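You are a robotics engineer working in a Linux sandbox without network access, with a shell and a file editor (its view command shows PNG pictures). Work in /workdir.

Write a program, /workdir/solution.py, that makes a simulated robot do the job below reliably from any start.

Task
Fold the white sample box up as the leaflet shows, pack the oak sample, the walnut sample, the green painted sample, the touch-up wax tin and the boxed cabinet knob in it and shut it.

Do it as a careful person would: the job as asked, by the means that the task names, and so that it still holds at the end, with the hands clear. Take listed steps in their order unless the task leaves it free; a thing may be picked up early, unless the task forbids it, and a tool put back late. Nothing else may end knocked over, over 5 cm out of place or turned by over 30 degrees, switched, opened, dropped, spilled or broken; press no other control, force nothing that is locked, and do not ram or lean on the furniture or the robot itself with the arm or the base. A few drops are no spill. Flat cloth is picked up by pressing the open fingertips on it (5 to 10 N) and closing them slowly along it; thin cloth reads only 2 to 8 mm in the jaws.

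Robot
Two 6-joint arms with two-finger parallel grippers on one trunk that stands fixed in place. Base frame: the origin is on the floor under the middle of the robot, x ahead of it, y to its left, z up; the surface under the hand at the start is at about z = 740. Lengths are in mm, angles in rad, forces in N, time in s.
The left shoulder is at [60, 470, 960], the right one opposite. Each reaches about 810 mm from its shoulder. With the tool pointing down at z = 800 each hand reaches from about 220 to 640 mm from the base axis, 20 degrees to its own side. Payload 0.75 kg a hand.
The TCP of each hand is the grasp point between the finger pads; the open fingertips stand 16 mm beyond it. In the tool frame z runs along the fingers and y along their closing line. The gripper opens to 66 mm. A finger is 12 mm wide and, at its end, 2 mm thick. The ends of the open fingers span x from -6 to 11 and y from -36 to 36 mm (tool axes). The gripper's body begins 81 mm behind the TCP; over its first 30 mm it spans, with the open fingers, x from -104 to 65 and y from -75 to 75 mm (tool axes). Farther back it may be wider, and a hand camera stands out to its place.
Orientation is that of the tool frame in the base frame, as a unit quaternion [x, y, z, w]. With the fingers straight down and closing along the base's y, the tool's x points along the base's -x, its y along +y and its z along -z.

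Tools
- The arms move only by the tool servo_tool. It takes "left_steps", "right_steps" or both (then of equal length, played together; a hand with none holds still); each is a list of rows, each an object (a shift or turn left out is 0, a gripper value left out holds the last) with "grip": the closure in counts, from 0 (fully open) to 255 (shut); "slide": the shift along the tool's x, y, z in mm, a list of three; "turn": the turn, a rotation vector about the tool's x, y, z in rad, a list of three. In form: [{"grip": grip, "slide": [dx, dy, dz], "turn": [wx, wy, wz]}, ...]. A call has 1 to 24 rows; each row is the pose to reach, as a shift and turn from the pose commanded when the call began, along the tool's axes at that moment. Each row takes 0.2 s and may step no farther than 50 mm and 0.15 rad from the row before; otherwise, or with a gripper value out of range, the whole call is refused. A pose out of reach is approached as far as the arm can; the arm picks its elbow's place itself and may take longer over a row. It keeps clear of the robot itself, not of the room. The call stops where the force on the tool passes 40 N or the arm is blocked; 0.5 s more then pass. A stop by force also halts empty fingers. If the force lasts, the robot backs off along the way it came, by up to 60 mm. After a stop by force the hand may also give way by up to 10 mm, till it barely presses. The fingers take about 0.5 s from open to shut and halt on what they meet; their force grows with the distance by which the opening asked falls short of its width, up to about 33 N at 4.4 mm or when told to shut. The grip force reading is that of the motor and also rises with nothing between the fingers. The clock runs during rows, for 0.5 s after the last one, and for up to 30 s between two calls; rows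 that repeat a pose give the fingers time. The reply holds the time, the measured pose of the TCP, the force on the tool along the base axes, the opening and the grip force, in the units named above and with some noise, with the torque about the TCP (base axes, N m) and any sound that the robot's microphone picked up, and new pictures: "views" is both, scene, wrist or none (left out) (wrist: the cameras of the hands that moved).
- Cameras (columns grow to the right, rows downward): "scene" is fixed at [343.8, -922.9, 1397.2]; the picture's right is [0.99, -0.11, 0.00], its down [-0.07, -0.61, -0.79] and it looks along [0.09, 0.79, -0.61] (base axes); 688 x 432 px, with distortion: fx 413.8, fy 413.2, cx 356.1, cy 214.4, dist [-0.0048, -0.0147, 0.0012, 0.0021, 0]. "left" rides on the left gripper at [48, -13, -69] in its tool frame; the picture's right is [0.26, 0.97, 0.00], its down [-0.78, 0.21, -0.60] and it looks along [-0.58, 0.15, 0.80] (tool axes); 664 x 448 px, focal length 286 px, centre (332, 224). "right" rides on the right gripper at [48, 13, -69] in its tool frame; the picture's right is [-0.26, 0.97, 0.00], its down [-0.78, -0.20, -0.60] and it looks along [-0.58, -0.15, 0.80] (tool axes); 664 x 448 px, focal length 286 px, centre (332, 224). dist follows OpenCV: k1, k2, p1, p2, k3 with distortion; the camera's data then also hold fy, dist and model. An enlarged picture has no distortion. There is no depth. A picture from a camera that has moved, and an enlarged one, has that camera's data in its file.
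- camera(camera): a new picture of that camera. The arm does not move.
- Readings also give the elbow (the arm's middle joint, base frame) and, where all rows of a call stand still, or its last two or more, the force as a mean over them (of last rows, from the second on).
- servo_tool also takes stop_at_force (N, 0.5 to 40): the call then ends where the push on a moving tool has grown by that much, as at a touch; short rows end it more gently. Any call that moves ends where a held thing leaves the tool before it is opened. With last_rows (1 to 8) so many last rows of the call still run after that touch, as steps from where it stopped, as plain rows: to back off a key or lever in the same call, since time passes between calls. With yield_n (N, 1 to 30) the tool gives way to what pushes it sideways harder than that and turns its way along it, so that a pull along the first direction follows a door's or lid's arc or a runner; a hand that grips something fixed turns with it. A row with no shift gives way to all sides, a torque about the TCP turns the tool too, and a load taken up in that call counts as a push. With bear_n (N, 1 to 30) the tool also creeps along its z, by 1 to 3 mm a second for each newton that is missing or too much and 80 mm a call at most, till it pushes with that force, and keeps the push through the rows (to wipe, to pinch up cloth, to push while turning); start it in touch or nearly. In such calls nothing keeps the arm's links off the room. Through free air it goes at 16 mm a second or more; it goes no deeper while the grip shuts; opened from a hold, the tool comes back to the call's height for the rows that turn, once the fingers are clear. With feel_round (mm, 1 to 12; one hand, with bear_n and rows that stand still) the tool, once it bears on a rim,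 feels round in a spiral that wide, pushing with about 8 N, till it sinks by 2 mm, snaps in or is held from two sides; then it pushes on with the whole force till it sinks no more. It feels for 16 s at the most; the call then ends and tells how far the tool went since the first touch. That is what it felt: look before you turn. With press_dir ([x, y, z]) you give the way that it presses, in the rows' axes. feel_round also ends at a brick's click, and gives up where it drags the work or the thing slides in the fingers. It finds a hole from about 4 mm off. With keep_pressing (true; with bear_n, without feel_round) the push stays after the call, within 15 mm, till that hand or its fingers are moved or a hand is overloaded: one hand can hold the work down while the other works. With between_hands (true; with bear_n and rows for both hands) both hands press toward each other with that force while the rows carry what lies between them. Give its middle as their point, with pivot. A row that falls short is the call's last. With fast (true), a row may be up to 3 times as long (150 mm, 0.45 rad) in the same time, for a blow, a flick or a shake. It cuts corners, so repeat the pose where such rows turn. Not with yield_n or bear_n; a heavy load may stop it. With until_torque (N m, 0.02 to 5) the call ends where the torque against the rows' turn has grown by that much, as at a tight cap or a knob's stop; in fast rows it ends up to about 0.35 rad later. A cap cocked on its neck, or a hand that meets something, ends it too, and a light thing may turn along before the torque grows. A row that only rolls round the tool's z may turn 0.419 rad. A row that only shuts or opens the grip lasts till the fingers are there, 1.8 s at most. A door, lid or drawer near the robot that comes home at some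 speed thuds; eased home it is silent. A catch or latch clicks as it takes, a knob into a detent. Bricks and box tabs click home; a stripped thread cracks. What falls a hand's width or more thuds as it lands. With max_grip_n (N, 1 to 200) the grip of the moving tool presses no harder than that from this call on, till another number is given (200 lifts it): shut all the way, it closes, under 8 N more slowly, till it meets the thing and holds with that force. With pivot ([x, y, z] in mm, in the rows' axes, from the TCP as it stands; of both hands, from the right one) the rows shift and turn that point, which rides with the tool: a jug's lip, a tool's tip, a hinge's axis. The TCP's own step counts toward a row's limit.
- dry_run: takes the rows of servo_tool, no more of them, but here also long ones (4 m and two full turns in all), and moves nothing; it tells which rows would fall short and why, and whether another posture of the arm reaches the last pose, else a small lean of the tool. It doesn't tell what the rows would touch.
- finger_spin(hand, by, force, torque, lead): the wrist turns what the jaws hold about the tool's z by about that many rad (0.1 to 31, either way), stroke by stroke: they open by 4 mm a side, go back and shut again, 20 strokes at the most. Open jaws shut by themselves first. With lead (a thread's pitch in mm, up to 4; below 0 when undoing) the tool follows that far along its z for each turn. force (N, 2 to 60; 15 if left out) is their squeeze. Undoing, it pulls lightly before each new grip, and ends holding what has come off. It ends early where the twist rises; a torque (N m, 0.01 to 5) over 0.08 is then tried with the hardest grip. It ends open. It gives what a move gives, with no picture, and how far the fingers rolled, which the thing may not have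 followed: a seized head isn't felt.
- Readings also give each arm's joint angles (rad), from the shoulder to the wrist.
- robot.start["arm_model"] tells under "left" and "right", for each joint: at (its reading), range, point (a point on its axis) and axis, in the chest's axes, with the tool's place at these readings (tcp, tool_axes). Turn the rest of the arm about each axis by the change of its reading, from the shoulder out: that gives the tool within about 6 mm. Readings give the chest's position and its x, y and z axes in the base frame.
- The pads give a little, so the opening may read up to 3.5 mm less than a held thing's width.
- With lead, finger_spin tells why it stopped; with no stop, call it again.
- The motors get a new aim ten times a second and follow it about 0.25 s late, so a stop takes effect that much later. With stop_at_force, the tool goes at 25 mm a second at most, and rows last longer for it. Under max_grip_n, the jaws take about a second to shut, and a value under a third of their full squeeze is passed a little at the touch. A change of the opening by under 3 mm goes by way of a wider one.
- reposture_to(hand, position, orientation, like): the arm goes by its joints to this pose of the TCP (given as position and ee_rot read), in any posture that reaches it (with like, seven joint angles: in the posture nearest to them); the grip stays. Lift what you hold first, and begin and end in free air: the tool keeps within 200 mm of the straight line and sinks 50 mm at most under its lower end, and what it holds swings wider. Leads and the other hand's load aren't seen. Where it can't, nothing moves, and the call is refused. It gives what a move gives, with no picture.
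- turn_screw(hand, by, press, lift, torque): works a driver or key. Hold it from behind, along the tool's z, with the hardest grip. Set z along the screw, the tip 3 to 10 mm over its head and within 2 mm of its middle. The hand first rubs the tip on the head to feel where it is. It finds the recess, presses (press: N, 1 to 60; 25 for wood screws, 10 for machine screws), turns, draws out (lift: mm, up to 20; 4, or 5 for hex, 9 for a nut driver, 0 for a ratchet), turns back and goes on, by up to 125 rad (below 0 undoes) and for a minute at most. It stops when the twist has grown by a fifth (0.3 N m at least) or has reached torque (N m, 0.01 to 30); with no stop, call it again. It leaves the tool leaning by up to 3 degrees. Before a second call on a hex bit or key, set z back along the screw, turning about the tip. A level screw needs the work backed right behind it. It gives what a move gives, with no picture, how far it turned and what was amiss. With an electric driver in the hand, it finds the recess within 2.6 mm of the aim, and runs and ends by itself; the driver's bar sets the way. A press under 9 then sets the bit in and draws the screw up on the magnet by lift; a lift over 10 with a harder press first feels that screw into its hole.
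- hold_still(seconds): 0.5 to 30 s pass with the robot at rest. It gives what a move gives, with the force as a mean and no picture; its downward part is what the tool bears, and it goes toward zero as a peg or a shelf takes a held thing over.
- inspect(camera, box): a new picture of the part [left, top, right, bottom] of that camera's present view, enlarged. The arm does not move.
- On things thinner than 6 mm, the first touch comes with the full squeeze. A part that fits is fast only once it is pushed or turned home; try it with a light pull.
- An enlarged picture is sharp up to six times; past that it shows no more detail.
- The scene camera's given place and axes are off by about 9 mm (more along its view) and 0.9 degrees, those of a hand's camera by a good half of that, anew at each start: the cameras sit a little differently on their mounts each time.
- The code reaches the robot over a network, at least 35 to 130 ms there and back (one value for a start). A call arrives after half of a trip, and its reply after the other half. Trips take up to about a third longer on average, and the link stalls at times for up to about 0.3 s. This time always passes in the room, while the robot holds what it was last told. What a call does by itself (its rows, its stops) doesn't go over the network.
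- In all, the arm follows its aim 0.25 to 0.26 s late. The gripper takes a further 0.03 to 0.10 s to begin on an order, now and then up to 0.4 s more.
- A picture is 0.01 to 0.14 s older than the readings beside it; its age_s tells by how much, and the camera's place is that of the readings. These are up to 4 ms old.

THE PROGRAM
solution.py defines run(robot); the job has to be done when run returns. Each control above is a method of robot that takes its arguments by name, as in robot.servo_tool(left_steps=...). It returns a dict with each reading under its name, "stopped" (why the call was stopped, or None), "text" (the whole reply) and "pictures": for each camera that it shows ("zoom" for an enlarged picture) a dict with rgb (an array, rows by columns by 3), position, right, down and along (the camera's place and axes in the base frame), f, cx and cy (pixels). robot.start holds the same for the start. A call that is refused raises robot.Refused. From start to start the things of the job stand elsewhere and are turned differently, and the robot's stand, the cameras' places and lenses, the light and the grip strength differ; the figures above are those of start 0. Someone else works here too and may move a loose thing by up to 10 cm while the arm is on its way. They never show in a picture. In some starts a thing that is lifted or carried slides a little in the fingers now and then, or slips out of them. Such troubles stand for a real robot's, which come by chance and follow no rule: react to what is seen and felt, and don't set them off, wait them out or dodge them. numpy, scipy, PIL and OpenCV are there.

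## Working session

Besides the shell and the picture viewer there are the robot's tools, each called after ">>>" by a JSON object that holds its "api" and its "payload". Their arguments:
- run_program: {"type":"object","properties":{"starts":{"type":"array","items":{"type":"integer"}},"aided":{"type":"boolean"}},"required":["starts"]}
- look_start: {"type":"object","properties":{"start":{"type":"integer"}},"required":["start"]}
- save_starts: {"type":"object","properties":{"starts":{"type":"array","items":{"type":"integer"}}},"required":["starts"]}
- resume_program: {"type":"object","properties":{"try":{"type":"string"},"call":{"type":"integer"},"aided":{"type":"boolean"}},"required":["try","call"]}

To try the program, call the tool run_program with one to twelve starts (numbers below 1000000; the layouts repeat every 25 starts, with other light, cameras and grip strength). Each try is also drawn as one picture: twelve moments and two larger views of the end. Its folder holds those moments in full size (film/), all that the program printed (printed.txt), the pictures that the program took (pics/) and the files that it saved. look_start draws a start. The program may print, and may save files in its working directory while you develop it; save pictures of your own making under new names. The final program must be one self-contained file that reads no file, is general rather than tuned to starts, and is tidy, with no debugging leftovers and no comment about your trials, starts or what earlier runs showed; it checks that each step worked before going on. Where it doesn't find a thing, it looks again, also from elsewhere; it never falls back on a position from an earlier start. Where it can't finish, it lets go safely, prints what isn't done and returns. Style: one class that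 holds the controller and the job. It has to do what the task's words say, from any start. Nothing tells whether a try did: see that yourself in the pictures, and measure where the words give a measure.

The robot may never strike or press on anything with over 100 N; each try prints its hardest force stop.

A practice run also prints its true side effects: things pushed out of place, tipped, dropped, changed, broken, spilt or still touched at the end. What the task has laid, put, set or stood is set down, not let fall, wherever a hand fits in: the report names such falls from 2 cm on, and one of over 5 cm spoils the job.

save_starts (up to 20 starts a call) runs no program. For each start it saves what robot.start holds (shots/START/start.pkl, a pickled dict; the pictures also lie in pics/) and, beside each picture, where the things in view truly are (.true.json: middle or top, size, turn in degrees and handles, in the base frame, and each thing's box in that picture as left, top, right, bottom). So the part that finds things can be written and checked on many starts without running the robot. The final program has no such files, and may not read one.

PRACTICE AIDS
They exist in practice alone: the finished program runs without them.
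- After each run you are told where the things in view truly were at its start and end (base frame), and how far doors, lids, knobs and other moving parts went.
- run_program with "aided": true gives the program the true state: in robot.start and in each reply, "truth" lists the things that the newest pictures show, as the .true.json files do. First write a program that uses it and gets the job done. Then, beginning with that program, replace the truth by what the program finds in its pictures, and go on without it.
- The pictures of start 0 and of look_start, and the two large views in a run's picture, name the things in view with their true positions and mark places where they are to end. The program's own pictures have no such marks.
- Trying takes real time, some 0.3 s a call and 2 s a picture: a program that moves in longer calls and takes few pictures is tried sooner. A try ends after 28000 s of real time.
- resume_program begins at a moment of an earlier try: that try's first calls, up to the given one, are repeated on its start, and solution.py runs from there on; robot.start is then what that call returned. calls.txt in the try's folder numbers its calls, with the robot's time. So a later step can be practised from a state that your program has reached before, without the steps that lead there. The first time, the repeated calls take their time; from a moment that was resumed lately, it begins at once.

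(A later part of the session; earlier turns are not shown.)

```bash
cd /workdir/dev; cat p5_fold.py
```

```text
    # ------------------------------------------------------------------ ways round the card

    def fork(self, hand, crease, way, lean):
        """Makes points for jaws that stand across a crease. A point gives the outer fingertip's place (with a
        span below 0 the inner one's), the jaws' tilt, their span and the force, and another opening if need be."""
        way, slant = np.array([*way, 0.0]), leaning(*lean) + UP
        sign = way[1] or way[0] * (-1 if hand == self.front else 1)

        def point(out, z, tilt=0, span=60, inward=0, down=0, opening=None):
            cos, sin = cos_sin(tilt)
            across = way * cos + UP * sin
            place = np.array([*crease, z + 5 * np.linalg.norm(slant)]) + way * out - across * span / 2
            return self.at(place, way * sin - UP * cos + slant, sign * across,
                           abs(span) if opening is None else opening, -way * inward - UP * down)
        return point

    def wall_fork(self, u=0):
        return self.fork(self.front, (u, -91.5), (0, -1), (5, 0))

    def flap_fork(self, name):
        """The hand, the fork and a sketch of the way for a flap, with the least lean that reaches well."""
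        at_front, shift, leans, width = FLAPS[name]
        hand, options = self.front if at_front else self.back, []
        for lean in leans:
            fork = self.fork(hand, np.add(PANELS[name][1], shift), PANELS[name][2], lean)
            sketch = [fork(width + 4, 85, -5), fork(width + 6, 0, -5), fork(-3, 3, 27, -width, opening=OPEN),
                      fork(0, 45, -5), fork(-40 if name != "flap" else -15, 25, -5), fork(20, 80)]
            options.append((min(self.margin(hand, sketch), 12), hand, fork, sketch))
            if options[-1][0] == 12:
                break
        return max(options, key=lambda option: option[0])[1:]

    def ear_finger(self, name):
        """The hand, makers of points beside and on an ear, and a sketch of the way that sweeps it round."""
        _, side, end = name
        hand, options = self.back if end > 0 else self.front, []
        for lean in (15, 20, 26, 30):
            def beside(u, v, z, force=NO_FORCE, lean=lean):
                return self.at((side * (u - 30), end * v, z), leaning(0, -end * lean), (end, 0, 0), 60, force * [side, end, 1])

            def on(angle, z=8, force=0, beside=beside):
                cos, sin = cos_sin(angle)
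                off = 1.5 + 5 * abs(sin)
                return beside(112 - 50 * sin + off * cos, 88.2 + 50 * cos + off * sin, z, -force * np.array([cos, sin, 0]))

            sketch = [beside(150, 105, 85), beside(150, 105, 8), on(-10), on(45), on(100), on(150), beside(140, 70, 42)]
            options.append((min(self.margin(hand, sketch), 12), hand, beside, on, sketch))
            if options[-1][0] == 12:
                break
        return max(options, key=lambda option: option[0])[1:]

    def on_lid(self, back, lid, radius, lean, force=0, forward=0, off=0):
        """A point for the back hand's shut fingers on the outside of the lid."""
        panel = folded({"back": back, "lid": lid})["lid"]
        return self.at(apply(panel, (0, 146.6 + radius, -2 - off)), leaning(8, -lean), (1, 0, 0), 0,
                       panel[:3, 2] * force - [0, forward, 0])

    def on_flap(self, rise, opening, depth=28):
        """A point for the back hand's jaws round the lid's flap, with the lid risen by so many degrees."""
        panel = folded({"back": max(0, rise - 9), "lid": min(rise, 12), "flap": self.angles["flap"] + 3 - rise / 5})["flap"]
        return self.at(apply(panel, (0, 319.7 + depth, 1.5)), -panel[:3, 1], -panel[:3, 2], opening)

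    def sketch(self, step):
        """Some points for each hand that outline a step."""
        wall = self.wall_fork()
        if step == "lid":
            return {self.front: [wall(12, 85, 0, 30), wall(2, 30, 0, 10), wall(20, 35, -50, 0), wall(-15, 70, -62, 0)],
                    self.back: [self.on_flap(60, 0), self.on_flap(25, 36), self.on_flap(0, 36, 95), self.on_flap(0, 36),
                                self.on_lid(90, 68, 155, 50), self.on_lid(25, 0, 260, 30), self.on_lid(5, 0, 205, 50),
                                self.on_lid(22, 0, 135, 78), self.on_lid(88, 10, 145, 78)]}
        hand, *_, points = self.ear_finger(step) if step in EARS else self.flap_fork(step)
        if step == "inner":
            points = points[:3] + [wall(-40, 35, -10, 34), wall(-40, 70, -10, 34), wall(90, 122), wall(2, 20, 0, 10), wall(2, 36, -60, 48), wall(66, 9, -52, 52),
                                   wall(105, 36, -55, 48)]
        holds = [apply(self.box, (*place, 5)) for place in holding_places(step)]
        nearest = min(holds, key=lambda place: np.linalg.norm(place - SHOULDER[OTHER[hand]]))
        lean = np.interp(np.linalg.norm((nearest - SHOULDER[OTHER[hand]])[:2]), [450, 620], [10, 34])
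        return {hand: points, OTHER[hand]: [(pointing(OTHER[hand], nearest, lean), 0, NO_FORCE)]}

    # ------------------------------------------------------------------ placing the box

    @contextmanager
    def supposing(self, box):
        """Lets plans be made as if the box lay elsewhere."""
        true_box, self.box = self.box, box
        try:
            yield
        finally:
            self.box = true_box

    def box_at(self, x, y, yaw=0):
        """A pose of the box; y and the turn are mirrored with its frame."""
        mirror = np.diag([1.0, np.sign(np.linalg.det(self.box)), 1])
        return pose(mirror @ rot_z(np.radians(yaw)), mirror @ [x, y, TABLE])

    def card_rim(self):
        """The rims of all panels as they stand, in the box's frame."""
        poses = np.linalg.inv(self.box) @ self.panel_poses()[RIMS[::2, 0].astype(int)]
        return np.einsum("nij,nj->ni", poses[:, :3, :2], RIMS[::2, 1:3]) + poses[:, :3, 3]

    def ease(self, step):
        """The least margin that the arms have in a step."""
        return min(self.margin(hand, points) for hand, points in self.sketch(step).items())

    def best_place(self, steps, home):
        """The pose near home that suits the first of these steps, and the next ones as far as may be."""
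        rim, worth = self.card_rim(), {}

        def value(offset):
            if offset not in worth:
                with self.supposing(self.box_at(*np.add((*home, 0), offset))):
                    room = min(self.leaflet_room(apply(self.box, rim)).min() - 25, self.on_table(self.box[:3, 3]) - 115, 0)
                    eases = np.minimum([self.ease(step) for step in steps], 12)
                    worth[offset] = (eases[0] + room + 0.12 * np.maximum(eases[1:], -20).sum()
                                     - np.linalg.norm(np.multiply(offset, [0.02, 0.015, 0.15])))
            return worth[offset]

        best = max(product((-30, 0, 30), (-60, 0, 60), [0]), key=value)
        while True:
            around = [tuple(np.add(best, sign * step)) for step in np.diag([6, 15, 3]) for sign in (1, -1)]
            last, best = best, max([best] + around, key=value)
            if best == last:
                return self.box_at(*np.add((*home, 0), best))

    def arrange(self, steps, home, within=80):
        """Sees to it that the box lies where the arms can do the first of these steps, with nothing in the way."""
        rim, overshoot = self.card_rim(), 1.15
        for attempt in range(6):
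            if (self.ease(steps[0]) > 3 and close(self.box, self.box_at(*home), within, within / 450)
                    and self.leaflet_room(apply(self.box, rim)).min() > 15):
                break
            start, goal = self.box, self.best_place(steps, home)
            if close(start, goal, 5 + 2 * attempt, 0.025):
                break
            low = rim[rim[:, 2] < 30] * [1, 1, 0] + 20 * UP
            swept = np.vstack([apply(blend(start, goal, t), low) for t in np.linspace(0.3, 1.1, 7)])
            self.make_way(np.c_[swept, np.full(len(swept), 5)])
            if self.locked:
                self.tow_box(goal)
            else:
                self.drag_box([blend(self.box, goal, t) for t in np.linspace(0, overshoot, 8)])
            self.box = goal
            self.watch_box()
            wanted, moved = (apply(box, rim) - apply(start, rim) for box in (goal, self.box))
            overshoot = np.clip(overshoot / max(0.1, np.sum(moved * wanted) / np.sum(wanted ** 2)), 1, 2.2)
        swept = [self.survey(hand, points) for hand, points in self.sketch(steps[0]).items()]
        if not all(swept):
            raise Unfinished("the box is out of reach")
        self.make_way(np.vstack([balls for balls, _ in swept]))

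    def grip_wall(self, force, down=0):
        """The front hand grips the locked front wall."""
        wall = self.wall_fork()
        self.rest(self.back)
        self.swing({self.front: wall(50, 130)})
        self.confirm_box(self.front)
        self.go(self.front, [wall(12, 85, 0, 30), wall(12, 30, 0, 30), *[wall(2, 30, 0, 10, opening=0)] * 4,
                             wall(2, 30, 0, 10, 0, down, 0)], max_grip_n=force)

    def tow_box(self, goal):
        """Slides the box over the table by its front wall."""
        wall = self.wall_fork()
        self.grip_wall(15)
        self.box = goal
        self.go(self.front, [wall(2, 30, 0, 10, opening=0)] * 2 + [wall(12, 30, 0, 30)] * 2, 80)

    def drag_box(self, path):
        """Slides the blank along a path, with one hand on its floor and one on its lid."""
        start, goal = path[0], path[-1]
        card, grips = card_points(self.angles), {}
        for hand, rows in ((self.front, (-35, 0, 30)), (self.back, (260, 220, 180))):
            options = []
            for u, v, lean in product((0, -45, 45), rows, (0, 15, 30)):
                worst = 15
                for box in start, goal:
                    found = self.survey(hand, [(pointing(hand, apply(box, (u, v, z)), lean), 10, NO_FORCE) for z in (4, 85)])
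                    worst = min(worst, found[1], self.apart(found[0], apply(box, card))) if found else -100
                options.append((worst - lean / 10 - abs(u) / 40 - abs(v - rows[0]) / 30, u, v, lean))
            grips[hand] = max(options)[1:]

        def points(hand, *stations):
            u, v, lean = grips[hand]
            pull = unit(apply(goal, (u, v, 0)) - apply(start, (u, v, 0)))
            return [(pointing(hand, apply(box, (u, v, z + lean / 12)), lean), 10, along * pull - down * UP)
                    for box, z, down, along in stations]

        self.swing({hand: points(hand, (start, 85, 0, 0))[0] for hand in HANDS})
        self.confirm_box(*HANDS)
        self.move({hand: points(hand, (start, 70, 0, 0), (start, 70, 0, 0), (start, 15, 0, 0), (start, 3, 0, 0),
                                (start, 3, 5, 0)) for hand in HANDS})
        self.move({hand: points(hand, *((box, 3, 5, 3) for box in path + [goal]), (goal, 3, 0, 0), (goal, 20, 0, 0))
                   for hand in HANDS}, 40)

    def confirm_box(self, *hands):
        """Takes a last look before the hands go down, and ends the step if the box is not where it was."""
        before, views = self.box, self.pictures(*hands)
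        ends, openings = dict(self.aim), dict(self.opening)
        if not (self.follow_box(views) and close(before, self.box, 10, 0.06)):
            self.box = before
            self.watch_box()
            if not close(before, self.box, 10, 0.06):
                raise Unfinished("the box has moved")
            self.travel(ends, openings)

    # ------------------------------------------------------------------ folding

    def take_hold(self, step, hand):
        """Brings a hand over its work, and the other one down on the card to hold it."""
        way, holder = self.sketch(step)[hand], OTHER[hand]
        shapes = [{step: angle} for angle in (90, 120, 150)] if step in SIDES + WINGS else [{}]
        _, place, fingers, across = self.holding_pose(holder, holding_places(step), self.survey(hand, way)[0], shapes)

        def holding(z, force=0):
            return self.at((*place, z), fingers, across, 3, -force * UP)

        self.swing({holder: holding(85), hand: way[0]})
        self.confirm_box(hand)
        self.go(holder, [holding(15), holding(5), holding(5, 16)])

    def pry(self, name, hand, fork):
        """Lifts the edge of a flat flap off the table: the jaws clamp it across its width and tilt."""
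        width = FLAPS[name][3]
        inset = 5 if name == "inner" else 7
        span = width + inset

        def clamp(opening, down=0, inward=0, out=0, rise=0, tilt=-3.2, span=span):
            return fork(out - inset, 3 + rise, tilt, -span, inward, down, opening)

        for _ in range(4):
            self.go(hand, [clamp(span, out=5, rise=8)], 90, max_grip_n=11)
            self.settle(hand)
            self.go(hand, [clamp(span, out=5), *[clamp(span, 3, 0, 5)] * 2, clamp(span, 3, 2.5, 1), *[clamp(span, 3, 4.5, -1)] * 2,
                           clamp(span, 10, 3), clamp(span, 17, 2), *[clamp(span - 20, 17, 2)] * 4], 40)
            self.go(hand, [clamp(span - 20, 17, 2, 2, 0, tilt, span - 2 - tilt / 12)
                           for tilt in (-2.4, -1.6, -0.5, 1, 3, *np.linspace(6, 28, 7))], 40)
            caught = self.jaws(hand) > width - 7
            self.go(hand, [clamp(span - 20, rise=rise, tilt=28, span=span - 3) for rise in (0, 1)]
                    + [clamp(OPEN, rise=3, tilt=28, span=OPEN)] * 4 + [clamp(OPEN, 0, 0, 3, rise, 0, OPEN) for rise in (12, 65)], 80)
            self.angles[name] = 8.0 * caught
            self.follow_box(self.pictures(hand))
            if caught:
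                return
        raise Unfinished("the flap does not come off the table")

    def fold_flap(self, name):
        """Folds a side, a wing or the lid's flap so far over that it springs back to about the angle aimed at."""
        least, aim = (52, 62) if name == "flap" else (86, 95)
        hand, fork, _ = self.flap_fork(name)
        width, angle = FLAPS[name][3], self.angles[name]
        top = 1.75 * aim - 8 + 7 * (angle > 45) + 9 * (name == ("side", 1))
        self.take_hold(name, hand)
        if angle < 5:
            self.pry(name, hand, fork)

        def under(angle, overlap, force):
            cos, sin = cos_sin(angle)
            return fork(width * cos + 1.5 * sin - 0.15 * overlap, max(0, width * sin - overlap), -4, inward=force)

        def against(angle, force=0):
            cos, sin = cos_sin(angle)
            return fork((width - 10) * cos + 1.5 * sin, 1.5 + (width - 10) * sin - 1.5 * cos, 0, 60, force * sin, -force * cos)

        low = 0.122 * width
        if angle < 45:
            way = [fork(width + 8, 10, -4), fork(width + 5, 0, -4), fork(width + 4, 0, -4, down=3), fork(width, 0, -4, 60, 2, 3),
                   under(7, low, 3), under(15, low + 1, 3), under(23, low + 2, 3), under(33, low + 3, 3),
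                   under(45, 10, 2), under(60, 10, 2)]
        else:
            way = [fork(width * cos_sin(angle)[0] + 15, z) for z in (75, width - 20)]
        self.go(hand, way + [against(a, np.interp(a, [75, 120, 150], [3, 5, 10])) for a in np.linspace(75, top, 6)])
        self.wait(5)
        self.go(hand, [against(a) for a in np.linspace(top - 15, min(70, top / 2), 4)] + [fork(32, 45, -4), fork(32, 80, -4)], 80)
        ears = [ear for ear in EARS if PANELS[ear][0] == name]
        self.angles.update({name: aim, **dict.fromkeys(ears, -24)})
        self.watch_box([name] + ears)
        return self.angles[name] >= least - 6 * (angle > 45)

    def fold_ear(self, name):
        """Sweeps an ear round into the box, and eases its side wall upright again."""
        hand, beside, on, _ = self.ear_finger(name)
        top = 150 if self.angles[name] < 30 else 158
        self.take_hold(name, hand)
        self.go(hand, [beside(150, 105, 8), beside(150, 130, 8)] + [on(a) for a in np.linspace(-10, 100, 7)]
                + [on(a, force=1) for a in np.linspace(115, top, 3)])
        self.wait(3)
        self.go(hand, [on(a) for a in np.linspace(top, 65, 6)] + [on(65, 75)], 80)
        if hand == self.front:
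            self.go(hand, [beside(u, 70, z) for u, z in ((140, 75), (140, 42), (111.5, 42), (111.5, 42), (132, 42), (132, 80))], 80)
        self.angles[name] = 90
        self.watch_box([PANELS[name][0], name])
        return self.angles[name] > 78

    def roll_front(self):
        """Stands the front wall up, and rolls its top and the inner wall over the ears till both tabs click home."""
        hand, fork, _ = self.flap_fork("inner")
        self.take_hold("inner", hand)
        if "top" not in self.swinging:
            self.angles.update(dict.fromkeys(FRONT_WALL, 0.0))
            found, shown = self.agreement(self.pictures(hand), ["inner"], 8)
            if "front" not in self.swinging or found > 0.6 * shown:
                self.pry("inner", hand, fork)
            self.curl_front()
        self.lock_front()
        for force in (18, 26):
            if self.clicks < 2 and self.front_stands():
                self.press_front(force)
        if self.clicks >= 2 or self.front_stands():
            self.angles.update(LOCKED)
            self.locked = True
            self.swinging.clear()
            self.watch_box()
        return self.locked

    def front_stands(self):
        """Looks whether the rolled wall stays upright by itself."""
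        views, sprung = self.watch_box(), self.angles
        self.angles = {**sprung, "front": 90, "top": 77, "inner": 102}
        found, shown = self.agreement(views, ["top"], 4)
        self.angles = sprung
        return found > 0.6 * shown

    def curl_front(self):
        """One finger lifts the front wall by its free edge and bends its top and the inner wall over."""
        hand, wall = self.front, self.wall_fork(-15)
        self.angles.update(front=50, top=45, inner=30)
        self.swinging.add("front")
        self.go(hand, [wall(123, 10, -4)], 90)
        self.go(hand, [wall(120, 0, -4), wall(118, 0, -4, down=3), wall(114, 0, -4, 60, 2, 3)]
                + [wall(out, z, -4, 60, 2) for out, z in ((114, 0), (113, 8), (111, 16), (105, 30), (93, 48))], 40)
        self.go(hand, [wall(72, 68, -4, 60, 1), wall(45, 86, -4, 50, 1), wall(15, 97, -4, 40, 1), wall(-14, 98, -4, 34, 2),
                       wall(-35, 87, -8, 34, 2, 1), wall(-45, 71, -10, 34, 2, 2), wall(-47, 58, -10, 34, 2, 3),
                       wall(-45, 44, -10, 34, 1, 4), wall(-39, 33, -10, 34, 0, 5)], 50)
        self.wait(5)
        self.swinging.add("top")
        self.go(hand, [wall(out, z, -10, 34) for out, z in ((-44, 60), (-34, 82), (-15, 108), (20, 122))], 100)

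    def lock_front(self):
        """One finger stands the front wall up from outside while the other draws the inner wall down and against it."""
        hand, wall = self.front, self.wall_fork()

        def round_wall(angle, down=0, opening=None):
            cos, sin = cos_sin(angle)
            low, radius = np.interp(angle, [-35, 0, 30, 60], [38, 28, 22, 16]), np.interp(angle, [30, 60], [43, 45])
            across = 7 + radius * cos + 1.5 * sin
            up = np.interp(angle, [0, 90], [60, 57]) - radius * sin + 1.5 * cos - low
            return wall(2, low, -np.degrees(np.arctan2(up, across)), np.hypot(across, up), 4, down, opening)

        def squeezing(tilt, span=10, down=0):
            return wall(2, 16, tilt, span, 2, down, 0)

        self.go(hand, [wall(110, 118, -10, 34), wall(125, 70, -35, 40), wall(105, 36, -55, 48)], 100)
        self.go(hand, [wall(66, 9, -52, 52), wall(42, 10, -52, 52, 1), wall(28, 24, -56, 52, 3), wall(2, 30, -60, 52, 5),
                       round_wall(-18)], 50, max_grip_n=200)
        self.go(hand, [round_wall(0, 5, 60)], 50)
        self.go(hand, [round_wall(10, 6, 60), round_wall(20, 8, 0), round_wall(30, 9, 0)], 30, max_grip_n=7)
        self.go(hand, [round_wall(angle, 10, 0) for angle in (40, 50, 60)], 20)
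        self.go(hand, [squeezing(0, 30, 4), squeezing(6, 24)], 30, max_grip_n=12)
        self.go(hand, [squeezing(6, 20)], 30, max_grip_n=200)
        for _ in range(6):
            self.go(hand, [squeezing(-5)] * 3, 30)
            if self.jaws(hand) < 11.5 or self.clicks >= 2:
                break
            self.go(hand, [squeezing(10, down=8)] * 3, 30)
        tilt = 0
        while self.clicks < 2 and tilt < 15:
            tilt += 8
            self.go(hand, [squeezing(tilt, down=8)] * 3, 30)
        self.go(hand, [wall(1, 16, tilt, 10, opening=opening) for opening in (0, 20, 40, OPEN, OPEN)]
                + [wall(1, z, 0, 10, opening=OPEN) for z in (25, 85)])

    def press_front(self, force):
        """Presses the rolled wall's top down, so that tabs that have only just caught go home."""
        def above(z, down=0):
            return self.at((0, -86, z), -UP, (-1, 0, 0), 0, -down * UP)

        self.rest(self.back)
        self.swing({self.front: above(110)})
        self.go(self.front, [above(68)])
        self.settle(self.front)
        self.go(self.front, [above(59, down) for down in (*np.linspace(0, force, 6), force, force, 0)] + [above(100)], 40)
```

```bash
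cd /workdir/dev; cat p1_motion.py; cat p8_dev.py
```

```text
class BoxPacker:
    """The controller and the job."""

    def __init__(self, robot):
        self.robot, self.reading = robot, robot.start
        # Per arm: joint offsets, turn and shift of its base, turn and shift of its camera.
        self.errors = {hand: np.zeros(18) for hand in HANDS}
        # Per arm: how its true command differs from the record (6) and how its joints sag (4).
        self.lag = {hand: np.zeros(10) for hand in HANDS}
        self.lag_doubt = {hand: np.eye(10) * 0.01 ** 2 for hand in HANDS}
        self.aim, self.sent, self.lead, self.trim, self.push = {}, {}, {}, {}, {}
        self.opening = {hand: self.reading[hand + "_opening"] for hand in HANDS}
        for hand in HANDS:
            self.take_over(hand)
        self.box, self.angles = pose(np.eye(3), [400, 0, TABLE]), dict.fromkeys(PANELS, 0.0)
        self.back, self.front = HANDS
        self.table_colour, self.fingers, self.things = {}, {}, {}
        self.table = self.leaflet = None
        self.clicks, self.locked, self.swinging, self.stowed = 0, False, set(), []

    # ------------------------------------------------------------------ arms

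    def read_tcp(self, hand):
        return pose(Rotation.from_quat(self.reading[hand + "_ee_rot"]).as_matrix(),
                    self.reading[hand + "_position"])

    def read_joints(self, hand):
        """The joint readings, refined with the finer reading of the TCP's pose."""
        q = np.delete(self.reading[hand + "_joint angles"], 2) * JOINT_SIGN[hand]
        tcp, points, axes = chain(hand, q)
        read = self.read_tcp(hand)
        jacobian = np.hstack([np.cross(axes, tcp[:3, 3] - points) / 0.12, axes / 8e-4]).T
        miss = np.r_[(read[:3, 3] - tcp[:3, 3]) / 0.12, turn_of(read[:3, :3] @ tcp[:3, :3].T) / 8e-4]
        return q + np.linalg.solve(jacobian.T @ jacobian + np.eye(6) / 6e-4 ** 2, jacobian.T @ miss)

    def take_over(self, hand):
        """Begins the record of what the arm is told at the place where it is."""
        self.aim[hand] = self.read_joints(hand)
        self.sent[hand] = chain(hand, self.aim[hand])[0]
        self.lead[hand], self.trim[hand], self.push[hand] = np.zeros(6), np.zeros(6), np.zeros(3)
        model = self.lag_model(hand, self.aim[hand])
        reset = np.eye(10)
        reset[:6] = np.hstack([np.zeros((6, 6)), -np.linalg.lstsq(model[:, :6], model[:, 6:], rcond=0.01)[0]])
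        self.lag[hand] = reset @ self.lag[hand]
        self.lag_doubt[hand] = reset @ self.lag_doubt[hand] @ reset.T + np.diag([0.02] * 3 + [0.008] * 3 + [0] * 4) ** 2

    @staticmethod
    def lag_model(hand, q):
        """How each term of an arm's lag shows in its joints."""
        tcp, points, axes = chain(hand, q)
        jacobian = np.hstack([axes, np.cross(axes, [400, 0, 850] - points) / 1000]).T
        sag = np.cross(axes, apply(tcp, [0, 0, -110]) - points)[:, 2] / [1, 400, 300, 90, 90, 1]
        return np.hstack([np.linalg.solve(jacobian.T @ jacobian + 1e-4 * np.eye(6), jacobian.T), np.diag(sag)[:, 1:5]])

    def learn_lag(self, hand):
        """Updates the lag of an arm that rests in free air; returns the miss that this leaves unexplained."""
        model, doubt = self.lag_model(hand, self.aim[hand]), self.lag_doubt[hand]
        miss = self.aim[hand] - self.read_joints(hand)
        noise = (np.diag([2, 3, 3, 4, 4, 5]) ** 2 + model[:, 3:6] @ model[:, 3:6].T) * 1e-6
        gain = doubt @ model.T @ np.linalg.inv(model @ doubt @ model.T + noise)
        step = gain @ (miss + self.trim[hand])
        self.lag[hand] += step
        self.lag_doubt[hand] = doubt - gain @ model @ doubt + np.diag([8] * 3 + [3] * 3 + [0] * 4) ** 2 * 1e-8
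        return miss - model @ step

    @staticmethod
    def base_error(hand, errors):
        rotation = turn(errors[6:9])
        return pose(rotation, SHOULDER[hand] - rotation @ SHOULDER[hand] + errors[9:12])

    def tip_at(self, hand, q, errors=None):
        """The true pose of the point between the fingertips at the joint readings q."""
        errors = self.errors[hand] if errors is None else errors
        return self.base_error(hand, errors) @ chain(hand, q + errors[:6])[0] @ pose(np.eye(3), TIP)

    def tip(self, hand):
        return self.tip_at(hand, self.read_joints(hand))

    def jaws(self, hand):
        return self.reading[hand + "_opening"]

    def solve(self, hand, tip, near=None):
        """The joint readings that put the fingertips at a pose, or None."""
        errors = self.errors[hand]
        tcp = np.linalg.inv(self.base_error(hand, errors)) @ tip @ pose(np.eye(3), -TIP)
        options = [(q - errors[:6] + np.pi) % (2 * np.pi) - np.pi for q in postures(hand, tcp)]
        if not options:
            return None
        q = options[0] if near is None else min(options, key=lambda q: np.abs(q - near).sum())
        return q if np.all(q > JOINT_LOW) and np.all(q < JOINT_HIGH) else None

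    def play(self, tracks, views="none", **options):
        """Plays rows of (joint angles, opening, force at the tip), leading each joint by its friction."""
        commands = {}
        for hand, track in tracks.items():
            commands[hand] = [(self.sent[hand], self.opening[hand])]
            for q, opening, force in track:
                self.lead[hand] = np.clip(self.lead[hand] + 6 * (q - self.aim[hand]), -FRICTION, FRICTION)
                tcp, points, axes = chain(hand, q)
                strain = np.cross(axes, apply(tcp, TIP) - points) @ force / 1000 / STIFFNESS
                ahead = self.lead[hand] + self.trim[hand] + self.lag_model(hand, q) @ self.lag[hand] + strain
                commands[hand].append((chain(hand, q + ahead)[0], opening))
                self.aim[hand], self.opening[hand], self.push[hand] = q, opening, force
        rows = []
        for i in range(1, len(commands[hand])):
            steps = [gap(c[i - 1][0], c[i][0]) for c in commands.values()]
            parts = 1 + int(max(max(length / 49, angle / 0.147) for length, angle in steps))
            rows += [{hand: (blend(c[i - 1][0], c[i][0], k / parts), c[i][1]) for hand, c in commands.items()}
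                     for k in range(1, parts + 1)]
        while rows:
            count = 1
            while count < min(24, len(rows)) and all(gap(self.sent[h], rows[count][h][0])[1] < 2.5 for h in tracks):
                count += 1
            batch, rows = rows[:count], rows[count:]
            steps = {}
            for hand in tracks:
                back = np.linalg.inv(self.sent[hand])
                steps[hand + "_steps"] = [
                    {"slide": (back @ tcp)[:3, 3].tolist(), "turn": turn_of((back @ tcp)[:3, :3]).tolist(),
                     "grip": int(np.clip(round(255 * (1 - opening / 66)), 0, 255))}
                    for tcp, opening in (row[hand] for row in batch)]
                self.sent[hand] = batch[-1][hand][0]
            try:
                self.reading = self.robot.servo_tool(views="none" if rows else views, **steps, **options)
                self.clicks += self.reading["text"].partition("heard")[2].count("click")
                ended_short = re.search(rf"out of reach[^(]*\b{len(batch)} \(", self.reading["text"])
                trouble = self.reading["stopped"] or ended_short and "out of reach"
                halted = HANDS if self.reading["stopped"] else tracks
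            except self.robot.Refused as refusal:
                trouble, halted = refusal, tracks
            if trouble:
                for hand in halted:
                    self.take_over(hand)
                raise Unfinished(f"a move ended early: {trouble}")

    def move(self, ways, speed=60, **options):
        """Takes the fingertips along straight lines through points of (pose, opening, force)."""
        state = {h: (self.tip_at(h, self.aim[h]), self.push[h]) for h in ways}
        tracks = {hand: [] for hand in ways}
        for goals in zip(*ways.values()):
            goals = dict(zip(ways, goals))
            length, angle = np.max([gap(state[hand][0], goal[0]) for hand, goal in goals.items()], axis=0)
            count = max(1, round(length / speed / 0.2), round(angle / min(0.12, speed / 600)))
            for hand, (tip, opening, force) in goals.items():
                for t in np.arange(1, count + 1) / count:
                    near = tracks[hand][-1][0] if tracks[hand] else self.aim[hand]
                    q = self.solve(hand, blend(state[hand][0], tip, t), near)
                    if q is None:
                        raise Unfinished(f"the {hand} hand cannot reach {tip[:3, 3].round()}")
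                    tracks[hand].append((q, opening, (1 - t) * state[hand][1] + t * force))
                state[hand] = (tip, force)
        self.play(tracks, **options)

    def go(self, hand, points, speed=60, **options):
        self.move({hand: points}, speed, **options)

    def wait(self, seconds):
        self.reading = self.robot.hold_still(seconds=seconds)

    def lift(self, hand, height=85):
        """Lets a hand ease off and rise to this height over the table, if it is lower."""
        tip = self.tip_at(hand, self.aim[hand])
        if tip[2, 3] < TABLE + height - 10:
            risen = pose(tip[:3, :3], [*tip[:2, 3], TABLE + height])
            self.go(hand, [(tip, self.opening[hand], NO_FORCE), (risen, self.opening[hand], NO_FORCE)], 100)

    def swing_joints(self, ends, openings):
        """Takes the arms to these joint angles, in free air."""
        count = 2
        for hand, q in ends.items():
            tips = [self.tip_at(hand, p) for p in np.linspace(self.aim[hand], q, 9)]
            length, angle = 8 * np.max([gap(a, b) for a, b in zip(tips, tips[1:])], axis=0)
            count = max(count, int(length / 42) + 1, int(angle / 0.135) + 1)
            self.trim[hand] = np.zeros(6)
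        shares = np.r_[np.arange(1, count) / count, 1 - 0.25 / count, 1]
        self.play({hand: [(self.aim[hand] + t * (q - self.aim[hand]), openings[hand], NO_FORCE) for t in shares]
                   for hand, q in ends.items()})
        for hand in ends:
            self.learn_lag(hand)

    def settle(self, hand, within=0.8):
        """Brings a hand that is in free air to its aim."""
        for _ in range(4):
            length, angle = gap(self.tip(hand), self.tip_at(hand, self.aim[hand]))
            if length < within and angle < within / 130:
                break
            miss = self.aim[hand] - self.read_joints(hand)
            astray = np.abs(miss) > [8e-4, 8e-4, 1e-3, 2e-3, 2e-3, 4e-3]
            lead = np.where(astray, np.sign(miss) * FRICTION, self.lead[hand])
            rest = self.learn_lag(hand) * astray * np.where(lead == self.lead[hand], 0.8, 0.3)
            self.trim[hand], self.lead[hand] = self.trim[hand] + np.clip(rest, -0.008, 0.008), lead
            self.play({hand: [(self.aim[hand], self.opening[hand], self.push[hand])]})

    def at(self, place, fingers, across, opening=0.0, force=(0, 0, 0)):
        """A point of a way, from the box's frame: the tip's place, the tool's z and y, opening, force."""
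        z, x = unit(self.box[:3, :3] @ fingers), unit(self.box[:3, :3] @ np.cross(across, fingers))
        return pose(np.array([x, np.cross(z, x), z]).T, apply(self.box, place)), opening, self.box[:3, :3] @ force


import pickle, json, os, time, re, zlib, sys
np.set_printoptions(precision=1, suppress=True, linewidth=200)
SHORT={'left side':'LS','right side':'RS','left front ear':'LFE','right front ear':'RFE','left back ear':'LBE','right back ear':'RBE','front wall':'FW','wall top':'WT','inner wall':'IW','back wall':'BW','lid':'LID','left lid wing':'LW','right lid wing':'RW','lid flap':'FLAP'}
def mine(k,m):
    s={'L':-m,'R':m}.get(k[0])
    return {'FW':'front','WT':'top','IW':'inner','BW':'back','LID':'lid','FLAP':'flap'}.get(k) or (('side',s) if k[1]=='S' else ('wing',s) if k[1]=='W' else ('ear',s,1 if k[1]=='B' else -1))
class Counting:
    def __init__(self,robot): self._r=robot;self.start=robot.start;self.Refused=robot.Refused;self.calls=0;self.truth={};self.fresh={}
    def __getattr__(self,k):
        def f(**a):
            r=getattr(self._r,k)(**a);self.calls+=1
            if r.get('pictures') and r.get('truth'): self.fresh={t['name'].replace('white sample box','').strip():t for t in r['truth']};self.truth.update(self.fresh)
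            return r
        return f
class Stop(Exception): pass
class Dev(BoxPacker):
    snaps=True;until=99;limit=99
    def __init__(s,robot):
        super().__init__(Counting(robot));s.out=open('notes.txt','w');s.n=0;s.scene=None;s.states={};s.stage=0;s.depth=0;s.nv=0
        if STATE:
            d=pickle.loads(zlib.decompress(STATE));s.robot.calls=d.pop('calls');s.__dict__.update(d);s.depth=0
        s.fails=0
    def dump(s):
        d={k:v for k,v in s.__dict__.items() if k not in('robot','out','states','reading','until','snaps','limit','trace')};d['calls']=s.robot.calls
        return zlib.compress(pickle.dumps(d))
    def save(s): s.states[s.n]=s.dump();pickle.dump(s.states,open('states.pkl','wb'))
    def keep(s,views,*extra):
        s.nv+=1;pickle.dump((s.dump(),[{**v.__dict__,'rgb':cv2.imencode('.png',v.rgb)[1],'kinds':None,'clear':None} for v in views],extra),open('v%03d.pkl'%s.nv,'wb'))
    def note(s,*a): print('t%.0f'%s.reading['time_s'],*a,file=s.out,flush=True)
    def local(s,h): return apply(np.linalg.inv(s.box),s.tip(h)[:3,3])
    def play(s,tracks,**k):
        try: super().play(tracks,**k)
        except Unfinished as e: s.note('STOP',e,[(s.local(h),s.reading[h+'_ft_force']) for h in HANDS],*['\n'+l for l in s.reading['text'].splitlines() if 'reach' in l]);raise
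        finally:
            F=[np.linalg.norm(s.reading[h+'_ft_force']) for h in HANDS]
            if max(F)>31: s.note('  force',np.array(F),sys._getframe(3).f_code.co_name,sys._getframe(4).f_code.co_name)
            if 'heard' in s.reading['text']: s.note('heard',s.reading['text'].partition('heard')[2].splitlines()[0])
    def true_pose(s):
        T=s.robot.fresh;m=np.sign(np.linalg.det(s.box))
        if '' not in T: return None
        M={'left side':(-111.5,0),'right side':(111.5,0),'front wall':(0,-91.5),'back wall':(0,91.5)}
        X=np.array([(0,0)]+[M[k] for k in M if k in T]);Y=np.array([T['']['centre'][:2]]+[T[k]['pivot'][:2] for k in M if k in T])
        x=X-X.mean(0);y=Y-Y.mean(0);a=np.radians(T['']['yaw'])
        a=np.arctan2((x[:,0]*y[:,1]-x[:,1]*y[:,0]).sum()+4000*np.sin(a),(x*y).sum()+4000*np.cos(a))
        return pose(rot_z(a)@np.diag([m,1,1]),[*(Y.mean(0)-rot_z(a)[:2,:2]@X.mean(0)),TABLE])
    always=()
    def compare(s,all=False,show=()):
        show=[*show,*Dev.always]
        T=s.robot.fresh;m=int(np.sign(np.linalg.det(s.box)));B=s.true_pose();yaw=lambda B:np.degrees(np.arctan2(B[1,0],B[0,0]))
        x='box %.0f %.0f %.1f'%(*s.box[:2,3],yaw(s.box))
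        if B is not None: x+=' err %.1f %.1f %.1f'%(*(s.box-B)[:2,3],yaw(s.box)-yaw(B))+(' tilt%d'%T['']['tilt'] if T['']['tilt']>1 else '')
        for k,a in SHORT.items():
            p=s.angles[mine(a,m)]
            if k in T and (abs(T[k]['now']-p)>4 or mine(a,m) in show or all and abs(T[k]['now'])>1): x+=' %s%.0f/%.0f'%(a,p,T[k]['now'])
            elif mine(a,m) in show: x+=' %s%.0f/?'%(a,p)
        return x
    def snap(s,tag,centre=(0,40,40),size=260,say=False):
        if s.scene is None: s.scene={k:v for k,v in s.robot.start['pictures']['scene'].items() if k!='rgb'}
        s.n+=1
        if s.snaps:
            sc=s.scene;c=apply(s.box,centre)-sc['position'];z=c@sc['along'];u=c@sc['right']/z*sc['f']+sc['cx'];v=c@sc['down']/z*sc['f']+sc['cy'];w=size/z*sc['f']
            r=s.robot.inspect(camera='scene',box=[int(max(0,u-w)),int(max(0,v-w)),int(min(688,u+w)),int(min(432,v+w))])
            cv2.imwrite('s%03d_%s.jpg'%(s.n,re.sub(r'\W+','_',tag)),r['pictures']['zoom']['rgb'][...,::-1])
            if say: s.note('  #%d'%s.n,tag,s.compare())
        s.save()
    def move(s,ways,*a,**k):
        super().move(ways,*a,**k);f=sys._getframe(1);by=(f.f_back if f.f_code.co_name=='go' else f).f_code.co_name
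        if by in s.trace: s.snap(by,(0,0,60),200,say=True);s.note('     ',*[(s.local(h),s.jaws(h)) for h in HANDS])
    trace=()
    def wait(s,t):
        super().wait(t);s.snap(sys._getframe(1).f_code.co_name,say=True)
    def track_box(s,views,creases=()):
        s.keep(views,creases)
        try: super().track_box(views,creases)
        finally: s.note('  v%d'%s.nv,sys._getframe(1).f_code.co_name[:5],s.compare(show=creases),'ag %.0f/%.0f'%s.agreement(views))
    def follow_box(s,views,*a):
        by=sys._getframe(1).f_code.co_name
        if by!='track_box': s.keep(views,())
        r=super().follow_box(views,*a)
        if by!='track_box' or not r: s.note('  v%d'%s.nv,by[:5] if r else 'LOST',s.compare(),'ag %.0f/%.0f'%s.agreement(views))
        return r
    def watch_lid(s):
        super().watch_lid();s.note('  v%d shut?'%s.nv,s.compare(show=['back','lid','flap']))
    def view_box(s,*a):
        V=super().view_box(*a)
        if sys._getframe(1).f_code.co_name=='watch_lid': s.keep(V,())
        return V
    def note_things(s,views,*a):
        before=dict(s.things);by=sys._getframe(1).f_code.co_name
        if by!='watch_box': s.keep(views)
        r=super().note_things(views,*a);x=[]
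        for n in r:
            t=s.robot.fresh.get(n);P=s.things[n];e=np.r_[P[:2,3]-t['centre'][:2],0 if 'tin' in n else (np.degrees(np.arctan2(P[1,0],P[0,0]))-t['yaw']+90)%180-90] if t else np.zeros(3)
            if by!='watch_box' and n==getattr(s,'cur',n) or np.abs(e).max()>9 or n not in before or gap(before[n],P)[0]>15: x.append('%s %.0f %.0f err %s'%(n[:4],*P[:2,3],e if t else '?'))
        if x or by!='watch_box': s.note('  v%d'%s.nv,by[:5],'; '.join(x))
        return r
    def find_thing(s,name): s.cur=name;super().find_thing(name)
    def carry(s,name,plan,rise):
        s.cur=name;s.note('  carry',name[:4],plan[0],plan[1][:2,3],plan[2][:2,3]);return super().carry(name,plan,rise)
    def rake(s,name,k): s.note('  rake',name[:4]);super().rake(name,k)
    P=None
    def held_patch(s,name,view,outline):
        p=super().held_patch(name,view,outline);s.keep([view],name,outline);t=s.robot.fresh.get(name,{});hand=view.hand
        if Dev.P is None: Dev.P=p;return p
        s.note('  v%d held'%s.nv,name[:4],'iou %.2f'%((p&Dev.P).sum()/max(1,(p|Dev.P).sum())),p.sum(),'jaws',s.jaws(hand),'tilt',t.get('tilt'),'dz %.0f'%(t.get('centre',[0,0,0])[2]-s.tip(hand)[2,3]),'h %.0f'%(s.tip(hand)[2,3]-TABLE))
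        Dev.P=None;return p
    def drag_box(s,p): s.note('  drag to %.0f %.0f %.0f'%(*p[-1][:2,3],np.degrees(np.arcsin(p[-1][1,0]))));super().drag_box(p)
    def tow_box(s,p): s.note('  tow to %.0f %.0f %.0f'%(*p[:2,3],np.degrees(np.arcsin(p[1,0]))));super().tow_box(p)
    def map_table(s,views):
        super().map_table(views);s.keep(views)
    def stages(s): return list(super().stages())[s.stage:s.until]
    def attempt(s,what,step,*a):
        def logged():
            if s.depth==1: s.snap(what)
            s.note('>'*s.depth,what,'#%d'%s.n)
            try: r=step()
            except Unfinished as e:
                s.note('!!',what,e);s.snap('trouble',say=True);s.fails+=1
                if s.fails>=s.limit: raise Stop
                raise
            if not r and s.depth==1:
                s.note('!! not done');s.fails+=1
                if s.fails>=s.limit: s.snap('undone',say=True);raise Stop
            return r
        s.depth+=1
        try: super().attempt(what,logged,*a)
        finally: s.depth-=1
        if s.depth==0: s.stage+=1
    def run(s):
        try: super().run()
        except Stop: return
        s.snap('end');s.note('END #%d'%s.n,s.compare(True),{k[:4]:apply(np.linalg.inv(s.true_pose()),t['centre']).round().tolist() for k,t in s.robot.truth.items() if k in THINGS} if s.true_pose() is not None else '')
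```

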